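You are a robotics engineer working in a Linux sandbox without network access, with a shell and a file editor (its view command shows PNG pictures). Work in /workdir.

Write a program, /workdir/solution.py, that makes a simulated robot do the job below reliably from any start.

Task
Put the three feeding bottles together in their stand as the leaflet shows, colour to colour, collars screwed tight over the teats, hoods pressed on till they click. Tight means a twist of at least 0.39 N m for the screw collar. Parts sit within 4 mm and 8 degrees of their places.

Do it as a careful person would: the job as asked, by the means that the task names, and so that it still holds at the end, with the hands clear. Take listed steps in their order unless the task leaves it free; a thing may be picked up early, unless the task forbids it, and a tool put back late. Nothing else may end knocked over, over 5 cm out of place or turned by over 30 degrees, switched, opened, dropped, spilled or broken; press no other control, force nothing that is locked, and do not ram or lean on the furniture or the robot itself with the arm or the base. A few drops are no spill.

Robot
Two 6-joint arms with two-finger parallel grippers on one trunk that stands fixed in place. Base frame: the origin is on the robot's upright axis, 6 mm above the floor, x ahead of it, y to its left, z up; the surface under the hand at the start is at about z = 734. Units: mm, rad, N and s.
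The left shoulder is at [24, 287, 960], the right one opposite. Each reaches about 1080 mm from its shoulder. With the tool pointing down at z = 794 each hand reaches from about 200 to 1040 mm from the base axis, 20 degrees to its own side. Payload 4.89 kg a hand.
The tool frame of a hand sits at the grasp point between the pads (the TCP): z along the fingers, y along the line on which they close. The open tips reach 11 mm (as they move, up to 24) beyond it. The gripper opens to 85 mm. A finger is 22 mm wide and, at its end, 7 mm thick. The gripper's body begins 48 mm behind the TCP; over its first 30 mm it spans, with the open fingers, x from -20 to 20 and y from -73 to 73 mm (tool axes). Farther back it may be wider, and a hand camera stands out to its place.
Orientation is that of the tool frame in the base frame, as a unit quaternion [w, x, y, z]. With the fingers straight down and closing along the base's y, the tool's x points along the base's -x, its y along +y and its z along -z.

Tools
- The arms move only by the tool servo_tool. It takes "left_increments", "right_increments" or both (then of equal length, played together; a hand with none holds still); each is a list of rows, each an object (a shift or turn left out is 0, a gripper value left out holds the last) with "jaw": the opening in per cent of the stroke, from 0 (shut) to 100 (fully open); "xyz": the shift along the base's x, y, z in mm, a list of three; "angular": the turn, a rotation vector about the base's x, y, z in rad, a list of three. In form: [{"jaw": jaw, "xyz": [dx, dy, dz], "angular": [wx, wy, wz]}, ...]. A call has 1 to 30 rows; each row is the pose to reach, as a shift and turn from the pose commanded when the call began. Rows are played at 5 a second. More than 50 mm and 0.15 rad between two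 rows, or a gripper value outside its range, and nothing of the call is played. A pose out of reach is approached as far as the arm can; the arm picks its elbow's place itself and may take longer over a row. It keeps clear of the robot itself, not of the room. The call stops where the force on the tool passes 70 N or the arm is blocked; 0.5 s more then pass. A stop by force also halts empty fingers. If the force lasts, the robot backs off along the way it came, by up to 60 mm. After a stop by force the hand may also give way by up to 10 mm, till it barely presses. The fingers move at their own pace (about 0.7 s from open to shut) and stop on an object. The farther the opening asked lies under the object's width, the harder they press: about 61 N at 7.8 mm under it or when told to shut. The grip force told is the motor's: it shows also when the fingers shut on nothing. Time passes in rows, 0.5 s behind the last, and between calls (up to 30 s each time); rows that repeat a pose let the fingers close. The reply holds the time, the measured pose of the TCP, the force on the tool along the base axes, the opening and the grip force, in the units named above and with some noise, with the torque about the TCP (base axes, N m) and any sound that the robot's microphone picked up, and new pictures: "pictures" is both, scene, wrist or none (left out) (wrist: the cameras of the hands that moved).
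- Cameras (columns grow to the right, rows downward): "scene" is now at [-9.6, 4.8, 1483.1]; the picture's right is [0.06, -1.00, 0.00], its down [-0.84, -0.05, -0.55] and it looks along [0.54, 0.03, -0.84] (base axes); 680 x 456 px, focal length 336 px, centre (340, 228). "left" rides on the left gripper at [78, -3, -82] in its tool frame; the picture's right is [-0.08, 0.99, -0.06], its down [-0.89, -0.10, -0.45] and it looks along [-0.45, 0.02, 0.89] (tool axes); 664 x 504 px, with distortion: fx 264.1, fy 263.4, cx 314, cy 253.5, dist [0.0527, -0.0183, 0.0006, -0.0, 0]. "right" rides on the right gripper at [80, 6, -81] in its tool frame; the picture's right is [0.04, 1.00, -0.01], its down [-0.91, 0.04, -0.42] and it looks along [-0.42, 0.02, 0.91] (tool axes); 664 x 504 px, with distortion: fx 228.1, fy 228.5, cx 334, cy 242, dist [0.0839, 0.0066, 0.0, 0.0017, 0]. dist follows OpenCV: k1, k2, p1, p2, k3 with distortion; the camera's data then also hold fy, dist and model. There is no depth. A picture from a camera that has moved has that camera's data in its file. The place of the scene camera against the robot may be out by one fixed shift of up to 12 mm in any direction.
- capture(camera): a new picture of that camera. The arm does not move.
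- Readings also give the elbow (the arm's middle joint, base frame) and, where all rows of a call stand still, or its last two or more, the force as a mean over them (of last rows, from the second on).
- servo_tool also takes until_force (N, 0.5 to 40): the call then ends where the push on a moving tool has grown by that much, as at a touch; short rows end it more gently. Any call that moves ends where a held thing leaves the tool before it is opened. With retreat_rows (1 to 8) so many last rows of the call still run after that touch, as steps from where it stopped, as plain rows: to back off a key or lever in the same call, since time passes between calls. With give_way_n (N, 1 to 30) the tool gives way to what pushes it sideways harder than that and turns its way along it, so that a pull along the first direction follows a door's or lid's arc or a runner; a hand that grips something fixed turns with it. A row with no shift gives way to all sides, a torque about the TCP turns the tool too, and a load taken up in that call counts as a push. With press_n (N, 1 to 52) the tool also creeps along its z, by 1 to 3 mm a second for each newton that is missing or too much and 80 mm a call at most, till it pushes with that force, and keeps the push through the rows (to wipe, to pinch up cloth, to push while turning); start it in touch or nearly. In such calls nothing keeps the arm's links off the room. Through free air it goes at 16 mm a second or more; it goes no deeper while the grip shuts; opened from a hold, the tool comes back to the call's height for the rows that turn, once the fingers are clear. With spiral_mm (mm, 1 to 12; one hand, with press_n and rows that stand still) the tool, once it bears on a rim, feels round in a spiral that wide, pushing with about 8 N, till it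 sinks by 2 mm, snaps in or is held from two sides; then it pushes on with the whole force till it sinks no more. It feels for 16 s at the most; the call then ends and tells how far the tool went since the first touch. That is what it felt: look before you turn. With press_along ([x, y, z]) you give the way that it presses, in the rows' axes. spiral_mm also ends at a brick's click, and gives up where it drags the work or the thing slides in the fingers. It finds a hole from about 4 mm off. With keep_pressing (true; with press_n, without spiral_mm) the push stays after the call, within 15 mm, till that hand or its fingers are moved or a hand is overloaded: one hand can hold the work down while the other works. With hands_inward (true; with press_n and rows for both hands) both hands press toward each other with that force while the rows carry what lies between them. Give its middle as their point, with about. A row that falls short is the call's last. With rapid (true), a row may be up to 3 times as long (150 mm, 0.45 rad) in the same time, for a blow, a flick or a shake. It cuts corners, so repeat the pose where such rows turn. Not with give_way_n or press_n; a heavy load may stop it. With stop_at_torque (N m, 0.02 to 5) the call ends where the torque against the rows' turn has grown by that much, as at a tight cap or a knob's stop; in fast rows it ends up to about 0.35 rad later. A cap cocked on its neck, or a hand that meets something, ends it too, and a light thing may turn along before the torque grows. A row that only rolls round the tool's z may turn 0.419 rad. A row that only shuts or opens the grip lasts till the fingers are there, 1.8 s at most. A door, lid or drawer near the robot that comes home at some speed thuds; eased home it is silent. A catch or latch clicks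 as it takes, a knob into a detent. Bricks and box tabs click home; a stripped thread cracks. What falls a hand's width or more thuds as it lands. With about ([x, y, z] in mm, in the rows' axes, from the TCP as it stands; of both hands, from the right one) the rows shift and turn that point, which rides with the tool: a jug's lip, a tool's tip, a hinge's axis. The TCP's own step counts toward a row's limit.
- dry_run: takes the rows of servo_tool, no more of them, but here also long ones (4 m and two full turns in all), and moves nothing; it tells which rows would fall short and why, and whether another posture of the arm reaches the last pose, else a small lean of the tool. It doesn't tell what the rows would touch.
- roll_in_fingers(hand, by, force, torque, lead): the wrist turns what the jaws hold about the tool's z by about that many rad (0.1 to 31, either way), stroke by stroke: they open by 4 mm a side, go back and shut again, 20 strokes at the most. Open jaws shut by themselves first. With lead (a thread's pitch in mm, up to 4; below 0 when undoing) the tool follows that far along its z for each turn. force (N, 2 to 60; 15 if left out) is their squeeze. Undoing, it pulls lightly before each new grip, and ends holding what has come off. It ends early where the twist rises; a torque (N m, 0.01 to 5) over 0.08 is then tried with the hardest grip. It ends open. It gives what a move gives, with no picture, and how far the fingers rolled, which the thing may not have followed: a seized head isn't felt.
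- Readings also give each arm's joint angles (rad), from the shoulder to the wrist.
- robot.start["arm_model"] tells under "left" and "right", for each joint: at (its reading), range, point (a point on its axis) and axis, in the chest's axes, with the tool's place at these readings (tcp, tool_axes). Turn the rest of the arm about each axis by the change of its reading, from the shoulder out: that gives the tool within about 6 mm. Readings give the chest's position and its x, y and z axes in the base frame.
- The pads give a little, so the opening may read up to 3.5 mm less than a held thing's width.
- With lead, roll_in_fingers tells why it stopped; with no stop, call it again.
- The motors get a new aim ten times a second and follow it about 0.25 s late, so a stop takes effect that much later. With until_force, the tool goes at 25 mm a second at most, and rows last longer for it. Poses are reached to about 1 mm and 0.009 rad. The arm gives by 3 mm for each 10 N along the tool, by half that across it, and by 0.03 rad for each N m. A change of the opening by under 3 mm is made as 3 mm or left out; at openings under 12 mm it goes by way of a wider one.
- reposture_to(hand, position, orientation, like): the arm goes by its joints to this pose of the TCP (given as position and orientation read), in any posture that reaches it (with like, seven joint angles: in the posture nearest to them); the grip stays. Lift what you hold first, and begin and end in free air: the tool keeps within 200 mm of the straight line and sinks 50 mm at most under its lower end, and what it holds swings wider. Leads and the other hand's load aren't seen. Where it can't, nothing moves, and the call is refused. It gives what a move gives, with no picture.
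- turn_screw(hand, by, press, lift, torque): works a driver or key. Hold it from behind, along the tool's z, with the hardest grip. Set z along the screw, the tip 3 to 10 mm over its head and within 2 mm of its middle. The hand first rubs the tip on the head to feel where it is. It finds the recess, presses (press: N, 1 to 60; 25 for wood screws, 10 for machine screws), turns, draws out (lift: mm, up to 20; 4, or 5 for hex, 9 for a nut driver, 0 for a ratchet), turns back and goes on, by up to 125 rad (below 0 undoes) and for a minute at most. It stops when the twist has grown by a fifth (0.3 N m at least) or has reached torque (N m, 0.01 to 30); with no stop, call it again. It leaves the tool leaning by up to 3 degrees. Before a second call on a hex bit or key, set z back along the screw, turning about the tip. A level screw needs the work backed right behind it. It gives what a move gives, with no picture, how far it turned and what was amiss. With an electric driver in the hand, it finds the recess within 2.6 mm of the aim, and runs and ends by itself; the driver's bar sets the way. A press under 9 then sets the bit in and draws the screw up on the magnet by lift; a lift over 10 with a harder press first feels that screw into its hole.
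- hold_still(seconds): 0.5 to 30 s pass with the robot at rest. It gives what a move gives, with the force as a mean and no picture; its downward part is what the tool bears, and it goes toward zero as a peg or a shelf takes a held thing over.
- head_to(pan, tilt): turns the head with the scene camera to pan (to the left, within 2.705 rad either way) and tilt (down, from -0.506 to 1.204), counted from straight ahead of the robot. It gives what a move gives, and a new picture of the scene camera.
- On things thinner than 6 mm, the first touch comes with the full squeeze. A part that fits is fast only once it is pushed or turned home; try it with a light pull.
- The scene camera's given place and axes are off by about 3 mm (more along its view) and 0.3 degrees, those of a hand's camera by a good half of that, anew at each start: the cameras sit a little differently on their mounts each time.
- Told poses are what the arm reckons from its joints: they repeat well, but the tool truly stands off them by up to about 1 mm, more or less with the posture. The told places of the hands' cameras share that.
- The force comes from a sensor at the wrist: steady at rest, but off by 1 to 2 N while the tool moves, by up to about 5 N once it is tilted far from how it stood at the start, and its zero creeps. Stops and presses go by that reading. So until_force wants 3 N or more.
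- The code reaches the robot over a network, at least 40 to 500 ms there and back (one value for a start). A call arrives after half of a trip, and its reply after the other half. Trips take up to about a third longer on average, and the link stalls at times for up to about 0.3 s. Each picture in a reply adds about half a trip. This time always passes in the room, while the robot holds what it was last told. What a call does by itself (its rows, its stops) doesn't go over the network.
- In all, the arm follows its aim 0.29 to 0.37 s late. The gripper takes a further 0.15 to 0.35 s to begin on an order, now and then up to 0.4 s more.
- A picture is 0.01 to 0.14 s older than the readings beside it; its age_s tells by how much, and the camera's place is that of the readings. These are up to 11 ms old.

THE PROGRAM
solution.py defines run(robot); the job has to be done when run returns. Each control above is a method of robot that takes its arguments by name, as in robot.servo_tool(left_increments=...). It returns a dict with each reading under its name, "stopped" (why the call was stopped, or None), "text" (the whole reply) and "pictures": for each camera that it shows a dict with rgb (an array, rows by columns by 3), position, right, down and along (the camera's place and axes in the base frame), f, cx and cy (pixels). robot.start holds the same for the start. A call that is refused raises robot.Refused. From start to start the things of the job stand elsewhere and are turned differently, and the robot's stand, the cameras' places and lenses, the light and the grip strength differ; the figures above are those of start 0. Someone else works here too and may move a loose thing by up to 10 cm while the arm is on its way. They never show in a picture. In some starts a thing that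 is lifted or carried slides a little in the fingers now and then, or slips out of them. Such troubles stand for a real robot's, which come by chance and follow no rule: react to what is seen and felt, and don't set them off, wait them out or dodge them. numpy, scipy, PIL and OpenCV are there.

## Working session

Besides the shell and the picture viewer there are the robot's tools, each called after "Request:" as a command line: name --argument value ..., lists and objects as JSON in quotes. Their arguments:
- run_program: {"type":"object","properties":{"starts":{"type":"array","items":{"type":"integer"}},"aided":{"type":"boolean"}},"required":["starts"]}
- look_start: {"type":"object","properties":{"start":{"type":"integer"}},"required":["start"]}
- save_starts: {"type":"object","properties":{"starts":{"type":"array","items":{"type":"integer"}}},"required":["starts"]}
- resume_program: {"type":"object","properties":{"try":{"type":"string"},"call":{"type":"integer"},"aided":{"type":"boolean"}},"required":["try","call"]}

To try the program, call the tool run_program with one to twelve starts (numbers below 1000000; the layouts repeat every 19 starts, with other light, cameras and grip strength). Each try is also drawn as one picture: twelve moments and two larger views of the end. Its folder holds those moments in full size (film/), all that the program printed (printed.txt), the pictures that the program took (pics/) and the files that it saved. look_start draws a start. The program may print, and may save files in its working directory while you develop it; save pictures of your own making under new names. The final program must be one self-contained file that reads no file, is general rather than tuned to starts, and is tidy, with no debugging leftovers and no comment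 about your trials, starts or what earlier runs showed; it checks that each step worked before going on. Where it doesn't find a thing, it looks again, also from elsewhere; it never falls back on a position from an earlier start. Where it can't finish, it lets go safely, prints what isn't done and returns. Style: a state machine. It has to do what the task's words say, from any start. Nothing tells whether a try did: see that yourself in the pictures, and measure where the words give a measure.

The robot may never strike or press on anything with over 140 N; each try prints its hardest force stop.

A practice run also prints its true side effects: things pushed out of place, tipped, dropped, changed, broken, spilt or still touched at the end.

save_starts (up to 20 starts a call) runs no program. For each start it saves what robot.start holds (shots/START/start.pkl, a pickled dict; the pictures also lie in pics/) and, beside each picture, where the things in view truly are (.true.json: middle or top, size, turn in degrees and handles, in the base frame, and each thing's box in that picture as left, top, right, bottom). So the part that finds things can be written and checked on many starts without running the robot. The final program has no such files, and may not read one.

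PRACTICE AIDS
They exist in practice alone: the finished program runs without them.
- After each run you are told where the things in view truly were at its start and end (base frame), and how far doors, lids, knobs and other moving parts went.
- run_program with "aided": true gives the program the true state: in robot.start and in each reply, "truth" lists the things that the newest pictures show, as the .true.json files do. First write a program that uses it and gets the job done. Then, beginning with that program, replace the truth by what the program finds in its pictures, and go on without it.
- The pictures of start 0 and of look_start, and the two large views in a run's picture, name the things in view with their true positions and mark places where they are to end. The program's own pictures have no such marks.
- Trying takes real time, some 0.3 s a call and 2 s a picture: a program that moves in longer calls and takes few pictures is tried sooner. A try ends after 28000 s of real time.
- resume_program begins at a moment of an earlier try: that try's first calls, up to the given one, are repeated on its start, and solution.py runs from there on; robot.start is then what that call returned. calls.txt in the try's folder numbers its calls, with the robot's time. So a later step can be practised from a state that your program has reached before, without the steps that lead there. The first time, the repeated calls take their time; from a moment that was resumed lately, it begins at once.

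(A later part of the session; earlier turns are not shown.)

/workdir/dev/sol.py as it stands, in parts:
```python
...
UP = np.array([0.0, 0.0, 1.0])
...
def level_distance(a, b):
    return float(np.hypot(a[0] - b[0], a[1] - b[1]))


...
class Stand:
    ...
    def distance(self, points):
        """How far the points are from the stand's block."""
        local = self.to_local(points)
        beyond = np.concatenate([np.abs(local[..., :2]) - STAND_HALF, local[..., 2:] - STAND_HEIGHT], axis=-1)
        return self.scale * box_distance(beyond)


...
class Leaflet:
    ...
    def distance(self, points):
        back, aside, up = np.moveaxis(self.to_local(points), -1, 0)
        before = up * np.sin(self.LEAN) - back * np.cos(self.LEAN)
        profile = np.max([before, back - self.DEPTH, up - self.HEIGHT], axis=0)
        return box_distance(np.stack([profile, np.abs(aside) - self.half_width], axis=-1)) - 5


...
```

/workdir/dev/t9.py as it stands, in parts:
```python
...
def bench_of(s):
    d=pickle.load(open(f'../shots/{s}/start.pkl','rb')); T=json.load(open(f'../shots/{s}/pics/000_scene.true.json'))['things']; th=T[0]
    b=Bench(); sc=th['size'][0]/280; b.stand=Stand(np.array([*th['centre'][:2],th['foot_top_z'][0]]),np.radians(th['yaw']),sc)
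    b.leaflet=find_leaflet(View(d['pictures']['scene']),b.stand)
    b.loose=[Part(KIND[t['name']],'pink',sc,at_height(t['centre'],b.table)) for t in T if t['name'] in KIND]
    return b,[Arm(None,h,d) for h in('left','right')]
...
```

```bash
cd /workdir/dev && cat > t38.py <<'P'
from t9 import *
for s in range(19):
    b,arms=bench_of(s); P=np.array([p.foot[:2] for p in b.loose]); L=b.leaflet
    print(s,b.stand.foot.round(),'yaw %4.0f s %.3f'%(np.degrees(b.stand.yaw),b.stand.scale),'base',arms[0].linkage.base.round(),'leaf',L and (L.foot[:2].round(),round(np.degrees(L.yaw)),int(L.half_width),int(L.distance(b.stand.foot))),'parts',P.min(0),P.max(0),'mind',round(min(b.stand.distance(p.foot+10*UP) for p in b.loose)),round(min(level_distance(p.foot,q.foot) for p in b.loose for q in b.loose if p is not q)))
P
python3 t38.py
```

```text
0 [534.  12. 734.] yaw  172 s 1.014 base [ 60. 420. 960.] leaf (array([752.,  60.]), -15, 220, 168) parts [ 291. -327.] [672. 453.] mind 67 74
1 [446.  92. 746.] yaw   77 s 1.018 base [ 60. 420. 960.] leaf (array([712., 110.]), 6, 230, 228) parts [ 330. -342.] [699. 454.] mind 73 63
2 [ 762. -148.  736.] yaw  -80 s 0.943 base [ 60. 420. 960.] leaf (array([ 992., -148.]), -3, 220, 196) parts [ 557. -559.] [855. 263.] mind 59 89
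3 [ 562. -122.  744.] yaw  -43 s 1.046 base [ 60. 420. 960.] leaf (array([ 756., -164.]), -15, 220, 168) parts [ 338. -556.] [726. 335.] mind 68 90
4 [ 657. -139.  737.] yaw -109 s 0.979 base [ 60. 420. 960.] leaf (array([ 803., -199.]), -3, 240, 125) parts [ 377. -521.] [733. 331.] mind 42 71
5 [628. 132. 734.] yaw   72 s 1.071 base [ 60. 420. 960.] leaf (array([834., -18.]), -15, 230, 203) parts [ 351. -336.] [775. 373.] mind 45 83
6 [ 463. -178.  734.] yaw -110 s 0.968 base [ 60. 420. 960.] leaf (array([ 705., -118.]), -6, 220, 200) parts [ 339. -535.] [721. 260.] mind 43 84
7 [446.  81. 743.] yaw  -76 s 1.057 base [ 60. 420. 960.] leaf (array([706.,  51.]), 3, 220, 221) parts [ 283. -365.] [598. 451.] mind 53 83
8 [656. -30. 744.] yaw  -84 s 0.971 base [ 60. 420. 960.] leaf (array([ 826., -114.]), -9, 220, 153) parts [ 410. -534.] [661. 319.] mind 114 68
9 [628.  19. 745.] yaw  -77 s 1.025 base [ 60. 420. 960.] leaf (array([912., -59.]), 24, 230, 194) parts [ 441. -454.] [822. 325.] mind 59 86
10 [475. -58. 735.] yaw  -76 s 0.979 base [ 60. 420. 960.] leaf (array([699.,  38.]), 9, 220, 202) parts [ 284. -359.] [760. 376.] mind 38 70
11 [510.  -2. 743.] yaw    1 s 0.925 base [ 60. 420. 960.] leaf (array([818.,   4.]), -3, 210, 264) parts [ 386. -439.] [757. 363.] mind 45 81
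12 [493. -36. 739.] yaw   77 s 0.982 base [ 60. 420. 960.] leaf (array([765., -36.]), -6, 210, 232) parts [ 352. -393.] [691. 372.] mind 69 79
13 [563.   1. 733.] yaw  -80 s 1.018 base [ 60. 420. 960.] leaf (array([817.,  97.]), 0, 210, 217) parts [ 390. -420.] [746. 455.] mind 46 79
14 [450. -76. 745.] yaw   74 s 1.000 base [ 60. 420. 960.] leaf (array([746.,  50.]), -12, 200, 226) parts [ 359. -438.] [706. 371.] mind 62 82
15 [383.   1. 734.] yaw   86 s 0.925 base [ 60. 420. 960.] leaf (array([709.,  61.]), 9, 230, 285) parts [ 367. -465.] [691. 406.] mind 96 83
16 [441. 117. 738.] yaw -178 s 0.964 base [ 60. 420. 960.] leaf (array([683.,  75.]), 18, 220, 185) parts [ 311. -253.] [650. 472.] mind 58 65
17 [ 472. -175.  742.] yaw -101 s 1.043 base [ 60. 420. 960.] leaf (array([798., -19.]), 6, 220, 293) parts [ 421. -518.] [696. 344.] mind 91 75
18 [440. -61. 730.] yaw  -87 s 1.046 base [ 60. 420. 960.] leaf (array([736.,   5.]), -6, 210, 247) parts [ 314. -425.] [648. 361.] mind 52 86
```

```bash
cd /workdir && ls && wc -l src/* && cat dev/build.sh
```

```text
__pycache__
dev
keep
pics
runs
shots
solution.py
src
start0
   98 src/00_head.py
  117 src/10_hand.py
  195 src/20_view.py
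  122 src/25_stand.py
   38 src/27_leaflet.py
   70 src/30_shape.py
  207 src/35_part.py
  136 src/40_arm.py
  121 src/45_grasp.py
  191 src/50_bench.py
  519 src/60_job.py
 1814 total
#!/bin/bash
# build.sh [dev|inject|final]
cd /workdir; python3 - <<'P'
import glob
open('dev/sol.py','w').write('\n\n\n'.join(open(f).read().strip('\n') for f in sorted(glob.glob('src/*.py')))+'\n')
P
case "$1" in
 dev) cat dev/sol.py dev/footer.py > solution.py;;
 inject) cat dev/sol.py dev/footer.py dev/inject.py > solution.py;;
 final) cp dev/sol.py solution.py;;
esac
python3 -m py_compile dev/sol.py; awk 'length>120{print "LONG",FILENAME,FNR}' src/*.py
```

```bash
cd /workdir && cat src/00_head* src/10_hand* src/20_view* src/25_stand*
```

```text
"""Assemble three feeding bottles in their stand with two arms.

The job runs as a state machine (class Job). In the leaflet's order it sets the bottles
into their wells, lays the teats on, screws the collars down, tightens each one while the
other hand holds the bottle, and presses the hoods on. Units: mm, rad, N and N m.
"""
from collections import Counter
from dataclasses import dataclass, field, replace
from enum import Enum, auto
from itertools import product, takewhile

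import cv2
import numpy as np
from numpy.lib.stride_tricks import sliding_window_view
from scipy.spatial.transform import Rotation

UP = np.array([0.0, 0.0, 1.0])
TABLE_GUESS = 740.0
FULL_GAP, FINGER_HALF_WIDTH = 85.0, 11.0

# Hues in degrees, once the grey of the room is balanced out.
HUES = {"pink": -8.0, "blue": -152.0, "green": 118.0, "amber": 34.0}
COLOURS = ("pink", "blue", "green")

# The stand at scale 1, in its own frame. The scale of the set is measured.
STAND_HALF = np.array([140.0, 46.0])
STAND_HEIGHT = 28.0
WELL_X = {"pink": -90.0, "blue": 0.0, "green": 90.0}
WELL_Y, WELL_RADIUS = 5.0, 28.3
DOT_Y, DOT_RADIUS = -35.5, 7.0

# The tilts, in degrees, at which each kind of part can come to rest.
RESTING_TILTS = {"bottle": (0, 90, 180), "teat": (0, 52, 113), "collar": (0, 90, 180), "hood": (0, 90, 180)}

# At scale 1, the heights on which a part can come to rest: the table, the stand and a bottle's neck.
RESTING_HEIGHTS = (0.0, STAND_HEIGHT, 101.0)

# The leaflet's steps, and at scale 1 how high over the table each one leaves a part's foot.
STEPS = ("bottle", "teat", "collar", "tighten", "hood", "click")
FOOT_HEIGHT = {"bottle": 6.0, "teat": 95.3, "collar": 96.5, "tighten": 89.7, "hood": 108.5, "click": 107.0}
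PART_OF = {"tighten": "collar", "click": "hood"}

# The steps whose parts a part has to be centred on.
CENTRED_ON = {"bottle": (), "teat": ("bottle",), "collar": ("bottle", "teat"), "hood": ("tighten",)}

# How far a part that rests flat, or leans on something, may stray from a guess: a shift and a turn.
RESTING, LEANING = (5, 5, 0, 0, 0, 0.2), (5, 5, 5, 0.2, 0.2, 0.2)

# The ways in which a part can slide between the pads, in the same form: along the fingers, across them, and round.
SLIDES = np.array([(0, 0, 4, 0, 0, 0), (4, 0, 0, 0, 0, 0), (0, 0, 0, 0, 0.08, 0)])

PITCH_RANGE = np.radians([-62.0, 40.0])

# Ways to hold a bottle from the side: the hand's pitch in degrees, and at scale 1 its height over the table.
HOLDS = ((-74, 53), (-68, 53), (-62, 53), (56, 54), (62, 58), (62, 64), (66, 64))
THREAD_PITCH, MOST_TURN = 3.0, 28.0
TIGHT, TIGHT_ENOUGH = 0.6, 0.5


class Setback(Exception):
    """A step did not go as planned."""


def unit(v):
    return v / np.maximum(np.linalg.norm(v, axis=-1, keepdims=True), 1e-9)


def heading(angle):
    """The level unit vector, or vectors, at this angle from the x axis."""
    return np.stack([np.cos(angle), np.sin(angle), np.zeros_like(angle)], axis=-1)


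def wrap(angle):
    return (angle + np.pi) % (2 * np.pi) - np.pi


def at_height(point, z):
    return np.array([point[0], point[1], z])


def level_distance(a, b):
    return float(np.hypot(a[0] - b[0], a[1] - b[1]))


def on_table(point):
    """Whether a point lies in the area ahead of the robot where things are looked for."""
    return 180 < point[0] < 1050 and abs(point[1]) < 780


def box_distance(beyond):
    """The signed distance from a box, given how far a point lies beyond each pair of its faces."""
    return np.linalg.norm(np.maximum(beyond, 0), axis=-1) + np.minimum(beyond.max(axis=-1), 0)


def first(items):
    return items[0]


# ---------------------------------------------------------------- the robot's geometry

def finger_reach(gap):
    """How far the fingertips stand beyond the TCP at this opening."""
    return np.sqrt(57.15 ** 2 - (gap / 2 - 5) ** 2) - 32.3


@dataclass(eq=False)
class Hand:
    """A pose of a gripper: the TCP, the tool's axes as rows, and the opening."""
    position: np.ndarray
    axes: np.ndarray
    gap: float

    @classmethod
    def at(cls, position, yaw, pitch=0.0, gap=FULL_GAP):
        """Fingers down, closing on the level, the camera facing along yaw. pitch swings the tips that way."""
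        ahead, c, s = heading(yaw), np.cos(pitch), np.sin(pitch)
        axes = [-c * ahead - s * UP, heading(yaw + np.pi / 2), s * ahead - c * UP]
        return cls(np.array(position, float), np.array(axes), gap)

    @property
    def yaw(self):
        return float(np.arctan2(-self.axes[1, 0], self.axes[1, 1]))

    @property
    def pitch(self):
        return float(np.arctan2(-self.axes[0, 2], -self.axes[2, 2]))

    def shifted(self, shift):
        return replace(self, position=self.position + shift)

    def turned(self, angle):
        return Hand.at(self.position, self.yaw + angle, self.pitch, self.gap)

    def to_local(self, points):
        return (points - self.position) @ self.axes.T

    def to_base(self, local):
        return self.position + local @ self.axes

    def lowest_tip(self, gap):
        """How low the fingertips come when they close to this opening."""
        return self.position[2] + finger_reach(gap) * self.axes[2, 2] - FINGER_HALF_WIDTH * abs(self.axes[0, 2])

    def spheres(self):
        """Spheres, as rows of centre and radius, that wrap the fingers, the body and the boxes on it."""
        half, tip = self.gap / 2, finger_reach(self.gap)
        finger = [(x * side, half + y, tip - back, radius) for side in (1, -1)
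                  for x, y, back, radius in ((6, 3, 5, 5.5), (5, 6, 20, 8), (8, 7, 45, 10), (5, 23, 50, 10))]
        one_half = np.array(finger + [(0, half + 10, tip - 33, 13), (0, half / 2 + 37, tip / 2 - 64, 14),
                                      (0, 57, -80, 14), (0, 22, -72, 22), (-43, 6, -93, 17), (-43, 6, -109, 17)])
        middle = [(0, 0, -66, 21), (0, 0, -112, 40), (0, 0, -148, 42), (0, 0, -190, 42), (84, 0, -98, 20)]
        local = np.vstack([one_half, one_half * [1, -1, 1, 1], middle])
        return np.column_stack([self.to_base(local[:, :3]), local[:, 3]])


class Linkage:
    """The geometry of one arm, with its elbow up and its wrist as it starts."""
    UPPER_ARM, FOREARM, OFFSET, WRIST, TOOL = 425.0, 392.0, 134.0, 100.0, 242.0
    SPAN, BEND, ROLL = (156.0, 811.0), (0.3, 2.55), 2.95

    def __init__(self, base):
        self.base = base
        self.inwards = -np.sign(base[1])
        self.rest = base + (360.0, -140.0 * self.inwards, 0.0)

    def azimuth(self, hand):
        """The direction in which the arm extends. It is also the yaw in the middle of the wrist's range."""
        x, y, _ = hand.position - self.TOOL * hand.axes[2] - self.base
        return float(np.arctan2(y, x) - self.inwards * np.arcsin(self.OFFSET / max(np.hypot(x, y), self.OFFSET)))

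    def unwound_yaw(self, hand):
        return self.azimuth(hand) + wrap(hand.yaw - self.azimuth(hand))

    def wrist(self, hand):
        """The wrist's place in the arm's plane, that plane's normal, and the wrist's middle axis."""
        aside = heading(self.azimuth(hand) + np.pi / 2)
        back = unit(np.cross(aside, hand.axes[2]))
        aside *= self.inwards
        return hand.position - self.TOOL * hand.axes[2] + self.WRIST * back - self.OFFSET * aside, aside, back

    def slack(self, hand):
        """Roughly how many mm a pose lies within the arm's reach; negative beyond it."""
        wrist, aside, back = self.wrist(hand)
        span = np.linalg.norm(wrist - self.base)
        ahead = (wrist - self.base) @ heading(self.azimuth(hand))
        roll = np.arccos(np.clip(hand.axes[0] @ back, -1, 1))
        bend = np.arccos(np.clip(hand.axes[2] @ aside, -1, 1))
        return float(min(self.SPAN[1] - span, span - self.SPAN[0], ahead - 90, self.room_to_other_arm(hand),
                         300 * min(self.ROLL - roll, bend - self.BEND[0], self.BEND[1] - bend)))

    def room_to_other_arm(self, hand):
        """How far a hand keeps from the other arm's shoulder, and from that arm's hand at rest."""
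        ends = (hand.position - np.outer([0.0, self.TOOL], hand.axes[2])) * [1, -1, 1]
        return min(min(level_distance(end, self.base) - 310, level_distance(end, self.rest) - 200) for end in ends)

    def spheres(self, hand):
        """Spheres that wrap the forearm, the wrist and the hand."""
        wrist, aside, back = self.wrist(hand)
        span, along = np.linalg.norm(wrist - self.base), unit(wrist - self.base)
        foot = (self.UPPER_ARM ** 2 - self.FOREARM ** 2 + span ** 2) / (2 * span)
        rise = np.sqrt(max(self.UPPER_ARM ** 2 - foot ** 2, 0.0))
        elbow = self.base + foot * along + rise * unit(UP - along[2] * along)
        bend = wrist + self.OFFSET * aside
        centres = np.vstack([np.linspace(elbow, wrist + 10 * aside, 9), wrist + np.outer([35, 85], aside),
                             bend + np.outer([20, -20, -60, -100], back),
                             hand.position - (self.TOOL + 22) * hand.axes[2]])
        radii = [62.0] * 8 + [74.0, 70.0] + [54.0] * 6
        return np.vstack([np.column_stack([centres, radii]), hand.spheres()])


def gap_between(spheres, others):
    apart = np.linalg.norm(spheres[:, None, :3] - others[None, :, :3], axis=-1)
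    return float((apart - spheres[:, None, 3] - others[None, :, 3]).min())




# ---------------------------------------------------------------- pictures

class View:
    """A picture with its camera's model, and with the hand that the camera rides on, if any."""

    def __init__(self, picture, hand=None, mount_error=np.zeros(6)):
        self.hand = hand
        self.told_position = np.array(picture["position"], float)
        self.told_axes = np.array([picture[k] for k in ("right", "down", "along")], float)
        self.position, self.axes = self.mounted(mount_error)
        self.focal = np.array([picture["f"], picture.get("fy", picture["f"])], float)
        self.centre = np.array([picture["cx"], picture["cy"]], float)
        self.distortion = np.array(picture.get("dist", np.zeros(5)), float)
        rgb = cv2.GaussianBlur(np.asarray(picture["rgb"], np.float32), (0, 0), 0.7)
        red, green, blue = cv2.split(rgb / self.grey_of(rgb))
        self.size = np.array(red.shape[::-1])
        self.light = (red + green + blue) / 3
        self.chroma = (red - (green + blue) / 2, (green - blue) * np.float32(0.866))
        self.channels = {"light": self.light, "dark": -self.light}
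        self.tints = {}

    @staticmethod
    def grey_of(rgb):
        """The colour cast, taken from the commonest of the dull colours."""
        pixels = rgb[::4, ::4].reshape(-1, 3)
        level = pixels.mean(axis=1)
        usable = (level > 35) & (pixels.max(axis=1) < 245)
        if not usable.any():
            return np.ones(3, np.float32)
        casts = pixels[usable] / level[usable, None]
        grey = np.median(casts, axis=0)
        for _ in range(4):
            spread = np.abs(casts - grey).sum(axis=1)
            grey = np.median(casts[spread <= np.quantile(spread, 0.6)], axis=0)
        return grey

    def mounted(self, error):
        """The camera's place and axes, given a shift and a turn in its own axes."""
        return (self.told_position + error[:3] @ self.told_axes,
                Rotation.from_rotvec(error[3:]).as_matrix().T @ self.told_axes)

    def project(self, points, mount_error=None):
        position, axes = (self.position, self.axes) if mount_error is None else self.mounted(mount_error)
        local = (points - position) @ axes.T
        depth = np.maximum(local[..., 2], 0.45 * np.hypot(local[..., 0], local[..., 1]) + 1e-6)
        x, y = local[..., 0] / depth, local[..., 1] / depth
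        k1, k2, p1, p2, k3 = self.distortion
        r2 = x * x + y * y
        gain = np.where(depth > local[..., 2], 2.0, 1 + r2 * (k1 + r2 * (k2 + r2 * k3)))
        bent = np.stack([x * gain + 2 * p1 * x * y + p2 * (r2 + 2 * x * x),
                         y * gain + 2 * p2 * x * y + p1 * (r2 + 2 * y * y)], axis=-1)
        return bent * self.focal + self.centre

    def on_level(self, pixel, z):
        """The point at height z that shows at this pixel."""
        plain = ((np.asarray(pixel, float) - self.centre) / self.focal).reshape(1, 1, 2)
        ray = np.append(cv2.undistortPoints(plain, np.eye(3), self.distortion), 1.0) @ self.axes
        return self.position + ray * (z - self.position[2]) / min(ray[2], -1e-3)

    def shows(self, pixels, margin=2.0):
        return ((pixels >= margin) & (pixels <= self.size - 1 - margin)).all(axis=-1)

    def hides(self, points):
        """Which of the points lie behind the camera's own gripper."""
        hidden = np.zeros(points.shape[:-1], bool)
        if self.hand is not None:
            eye, local = self.hand.to_local(self.position), self.hand.to_local(points)
            for x in (19.0, 11.0, 4.0, -4.0, -11.0):
                share = (eye[0] - x) / np.maximum(eye[0] - local[..., 0], 1e-6)
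                _, y, z = np.moveaxis(eye + share[..., None] * (local - eye), -1, 0)
                out, back = np.abs(y) - self.hand.gap / 2, finger_reach(self.hand.gap) - z
                finger = (back > (-2 if x < 12 else 32)) & (out > -1.5) & (out < 10 + 0.55 * back)
                hidden |= (share < 1) & (finger | (z < -50) & (out < 35))
        return hidden

    def sees(self, points):
        return self.shows(self.project(points)) & ~self.hides(points)

    def pixels_per_mm(self, point):
        return self.focal[0] / max((point - self.position) @ self.axes[2], 20.0)

    def channel(self, name):
        """Brightness, darkness, or the strength of one of the hues."""
        if name not in self.channels:
            c, s = np.float32(heading(np.radians(HUES[name]))[:2])
            a, b = self.chroma
            self.channels[name] = np.maximum(a * c + b * s - np.abs(b * c - a * s), -4)
        return self.channels[name]

    def tint(self, colour):
        """From 0 to 1, how plainly each pixel has this colour and no other."""
        if colour not in self.tints:
            strength = self.channel(colour)
            strongest = strength >= np.max([self.channel(other) for other in HUES], axis=0)
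            full = 0.45 if colour == "amber" else 0.22
            self.tints[colour] = np.clip(1.25 * strength * strongest / (self.light + 15) / full - 0.25, 0, 1)
        return self.tints[colour]

    def blobs(self, colour, z):
        """The middle pixels of the patches of this colour that could be a part at height z."""
        _, _, stats, middles = cv2.connectedComponentsWithStats(np.uint8(self.tint(colour) > 0.45))
        return [middle for middle, area in zip(middles[1:], stats[1:, cv2.CC_STAT_AREA])
                if area > 15 and 60 < area / self.pixels_per_mm(self.on_level(middle, z)) ** 2 < 12000]

    def sample(self, image, pixels, outside=0.0):
        pixels = np.asarray(pixels, np.float32)
        grid = pixels.reshape(len(pixels), -1, 2)
        values = cv2.remap(image, grid, None, cv2.INTER_LINEAR, borderValue=float(outside))
        return values.reshape(pixels.shape[:-1])

    def find_edges(self, channel, pixels, normals, reach):
        """Along each normal, how far off the channel falls most steeply, and how steeply.

        The edge of a hue counts only where that hue shows plainly just inside it.
        """
        steps = np.arange(-np.ceil(reach) - 1.5, np.ceil(reach) + 1.6, 0.5)
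        lines = pixels[:, None] + steps[:, None] * normals[:, None]
        aside = normals[:, None, ::-1] * [1, -1]
        profile = sum(self.sample(self.channel(channel), lines + k * aside) for k in (-1, 0, 1)) / 3
        fall, steps = (profile[:, :-4] - profile[:, 4:]) / 2, steps[2:-2]
        before, middle, after = fall[:, :-2], fall[:, 1:-1], fall[:, 2:]
        peaks = np.where((middle >= before) & (middle > after), middle, 0.0)
        best = np.argmax(peaks * (1 - 0.5 * (steps[1:-1] / steps[-1]) ** 2), axis=1)
        before, middle, after = (v[np.arange(len(best)), best] for v in (before, peaks, after))
        shift = np.clip(0.25 * (after - before) / np.maximum(2 * middle - before - after, 1e-3), -0.25, 0.25)
        offsets, valid = steps[best + 1] + shift, self.shows(lines[:, 0]) & self.shows(lines[:, -1])
        if channel in HUES:
            valid &= self.sample(self.tint(channel), pixels + (offsets[:, None] - 1.5) * normals) > 0.22
        return offsets, np.where(valid, middle, 0.0)


def correlate(image, pattern, window):
    """The normalised correlation with a pattern, within its window, at each place in an image."""
    image, window = np.float32(image), np.float32(window)
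    pattern = np.float32(window * (pattern - (pattern * window).sum() / window.sum()))
    match, total, squares = (cv2.matchTemplate(a, b, cv2.TM_CCORR)
                             for a, b in ((image, pattern), (image, window), (image ** 2, window)))
    variance = squares - total ** 2 / window.sum() + 0.01 * window.sum()
    return match / np.sqrt(variance * (pattern ** 2).sum() + 1e-6)


@dataclass
class Outline:
    """Edge points of a model, in its own frame, across which a channel falls off outwards."""
    channel: str
    points: np.ndarray
    tangents: np.ndarray
    outwards: np.ndarray
    steepness: float


def fit_outlines(model, views, start, spread, reaches):
    """Move a model's parameters until its outlines lie on the edges in the pictures.

    spread tells how far each parameter may stray from start (0 holds it), and reaches how
    many pixels away edges are sought in each round. Blur may swell or shrink the outlines
    by about the model's HALO, in pixels. Returns the parameters and the share of the
    outlines in view that ended on an edge.
    """
    values, spread = np.array(start, float), np.asarray(spread, float)
    free = np.flatnonzero(spread)
    share = 0.0
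    for reach in reaches:
        slopes, offsets, weights, in_view = [], [], [], 0
        for view in views:
            for line in model.outlines(values, view):
                if len(line.points) == 0:
                    continue
                pixels = model.project(values, view, line.points)
                along = model.project(values, view, line.points + 0.1 * line.tangents) - pixels
                out = model.project(values, view, line.points + 0.1 * line.outwards) - pixels
                normals = unit(along[:, ::-1] * [1, -1])
                normals *= np.sign((normals * out).sum(axis=1, keepdims=True))
                offset, steepness = view.find_edges(line.channel, pixels, normals, reach)
                nudged = [model.project(values + 1e-3 * spread * (np.arange(len(values)) == k), view, line.points)
                          for k in free]
                slopes.append(np.stack([((moved - pixels) * normals).sum(axis=1) / 1e-3 for moved in nudged], axis=1))
                offsets.append(offset)
                weights.append(np.clip(steepness / line.steepness - 0.5, 0.0, 1.0))
                in_view += view.shows(pixels, reach + 4).sum()
        if in_view < 8:
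            return values, 0.0
        offsets, weights = np.concatenate(offsets), np.concatenate(weights)
        slopes = np.column_stack([np.vstack(slopes), np.full(len(offsets), model.HALO)])
        strayed = np.append((values - start)[free] / spread[free], 0.0)
        step = np.zeros(len(strayed))
        for width in np.geomspace(reach, max(reach / 4, 0.5), 5):
            robust = weights / (1 + ((offsets - slopes @ step) / width) ** 2) ** 2
            step = np.linalg.solve((slopes.T * robust) @ slopes + np.eye(len(step)),
                                   (slopes.T * robust) @ offsets - strayed)
        values[free] += step[:-1] * spread[free]
        share = ((weights > 0.1) & (np.abs(offsets - slopes @ step) < 1.0)).sum() / in_view
    return values, min(float(share), 1.0)


# ---------------------------------------------------------------- the stand

@dataclass
class Stand:
    """The stand's pose: the middle of its foot, which lies on the table, its turn and its scale."""
    foot: np.ndarray
    yaw: float
    scale: float

    @classmethod
    def of(cls, values):
        return cls(np.array(values[:3]), values[3], values[4])

    def values(self):
        return np.array([*self.foot, self.yaw, self.scale])

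    def axes(self):
        return np.array([heading(self.yaw), heading(self.yaw + np.pi / 2), UP])

    def to_base(self, local):
        return self.foot + self.scale * np.asarray(local) @ self.axes()

    def to_local(self, points):
        return (points - self.foot) @ self.axes().T / self.scale

    def well(self, colour, height=0.0):
        return self.to_base([WELL_X[colour], WELL_Y, height])

    def under(self, point):
        return self.distance(at_height(point, self.foot[2])) < 5

    def distance(self, points):
        """How far the points are from the stand's block."""
        local = self.to_local(points)
        beyond = np.concatenate([np.abs(local[..., :2]) - STAND_HALF, local[..., 2:] - STAND_HEIGHT], axis=-1)
        return self.scale * box_distance(beyond)


class StandModel:
    """The stand's edges, dots and empty wells. Parameters: those of Stand, then perhaps a camera's mount error."""
    HALO = 0.0

    def __init__(self, filled=()):
        self.rings = [self.ring(colour, x, DOT_Y, DOT_RADIUS, 16, 4.0) for colour, x in WELL_X.items()]
        self.rings += [self.ring("dark", x, WELL_Y, WELL_RADIUS, 37, 6.0)
                       for colour, x in WELL_X.items() if colour not in filled]

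    @staticmethod
    def ring(channel, x, y, radius, count, steepness):
        out = heading(np.arange(count) * 2 * np.pi / count)
        return Outline(channel, [x, y, STAND_HEIGHT] + radius * out, np.cross(UP, out), out, steepness)

    def outlines(self, values, view):
        stand, lines = Stand.of(values), list(self.rings)
        for k, sign in product((0, 1), (1, -1)):
            out, along = sign * np.eye(3)[k], np.eye(3)[1 - k]
            height = STAND_HEIGHT if stand.to_local(view.position) @ out < STAND_HALF[k] else 0.0
            steps = np.arange(4 - STAND_HALF[1 - k], STAND_HALF[1 - k] - 3, 6.0)[:, None]
            points = STAND_HALF[k] * out + steps * along + height * UP
            lines.append(Outline("light", points[~view.hides(stand.to_base(points))], along, out, 8.0))
        return lines

    @staticmethod
    def project(values, view, points):
        return view.project(Stand.of(values).to_base(points), values[5:] if len(values) > 5 else None)


def level_grid(middle, half, cell):
    """Points in a level rectangle: rows run along y, columns along x."""
    x, y = np.meshgrid(np.arange(-half[0], half[0] + 1, cell), np.arange(-half[1], half[1] + 1, cell))
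    return middle + np.stack([x, y, np.zeros_like(x)], axis=-1)


def usual_light(view, grid):
    """The median brightness of a view over a grid of points."""
    pixels = view.project(grid)
    return np.median(np.append(view.sample(view.light, pixels)[view.shows(pixels)], 1.0))


def stand_guesses(view, middle, half, scales=(0.92, 1.0, 1.08)):
    """Rough poses of the stand within a rectangle on the table, the likeliest first."""
    cell, border = 4.0, 176.0
    grid = level_grid(middle + STAND_HEIGHT * UP, np.add(half, border), cell)
    table = usual_light(view, level_grid(middle, half, 20.0))
    plan = np.log(np.clip(view.sample(view.light, view.project(grid), table) / table, 0.9, 3.0))
    patch = level_grid(np.zeros(3), (border, border), cell)
    guesses = []
    for scale, yaw in product(scales, np.arange(0, np.pi, np.pi / 36)):
        local = Stand(np.zeros(3), yaw, scale).to_local(patch)
        outside = (np.abs(local[..., :2]) - STAND_HALF).max(axis=-1)
        in_well = np.min([np.hypot(local[..., 0] - x, local[..., 1]) for x in WELL_X.values()], axis=0) < WELL_RADIUS
        match = correlate(plan, (outside < 0) - 0.6 * in_well, outside < 22)
        row, column = np.unravel_index(match.argmax(), match.shape)
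        foot = at_height(grid[row + len(patch) // 2, column + len(patch) // 2], middle[2])
        guesses.append((float(match.max()), Stand(foot, yaw, scale)))
    distinct = []
    for match, stand in sorted(guesses, key=lambda guess: -guess[0]):
        if match > 0.4 and all(level_distance(stand.foot, other.foot) > 120 for other in distinct):
            distinct.append(stand)
    return distinct


def match_stand(view, guess, spread, filled=()):
    """The stand's pose in a close view, tried both ways round, and the share of it that fits."""
    fits = [fit_outlines(StandModel(filled), [view], replace(guess, yaw=guess.yaw + turn).values(), spread,
                         (12, 8, 5, 3, 2)) for turn in (0.0, np.pi)]
    values, share = max(fits, key=lambda fit: fit[1])
    return Stand.of(values), share


def triangulate_stand(views, guess):
    """The stand's pose from a view from above, with its height from a second view."""
    eye = views[0].position
    guesses = stand_guesses(views[0], guess.foot, (120, 120))
    stand, _ = match_stand(views[0], guesses[0] if guesses else guess, [20, 20, 0, 0.2, 0.1])
    fits = [fit_outlines(StandModel(), views[:2], [*eye + k * (stand.foot - eye), stand.yaw, k * stand.scale],
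                         [5, 5, 5, 0.05, 0.03], (6, 3)) for k in np.linspace(0.88, 1.12, 13)]
    return Stand.of(max(fits, key=lambda fit: fit[1])[0])
```

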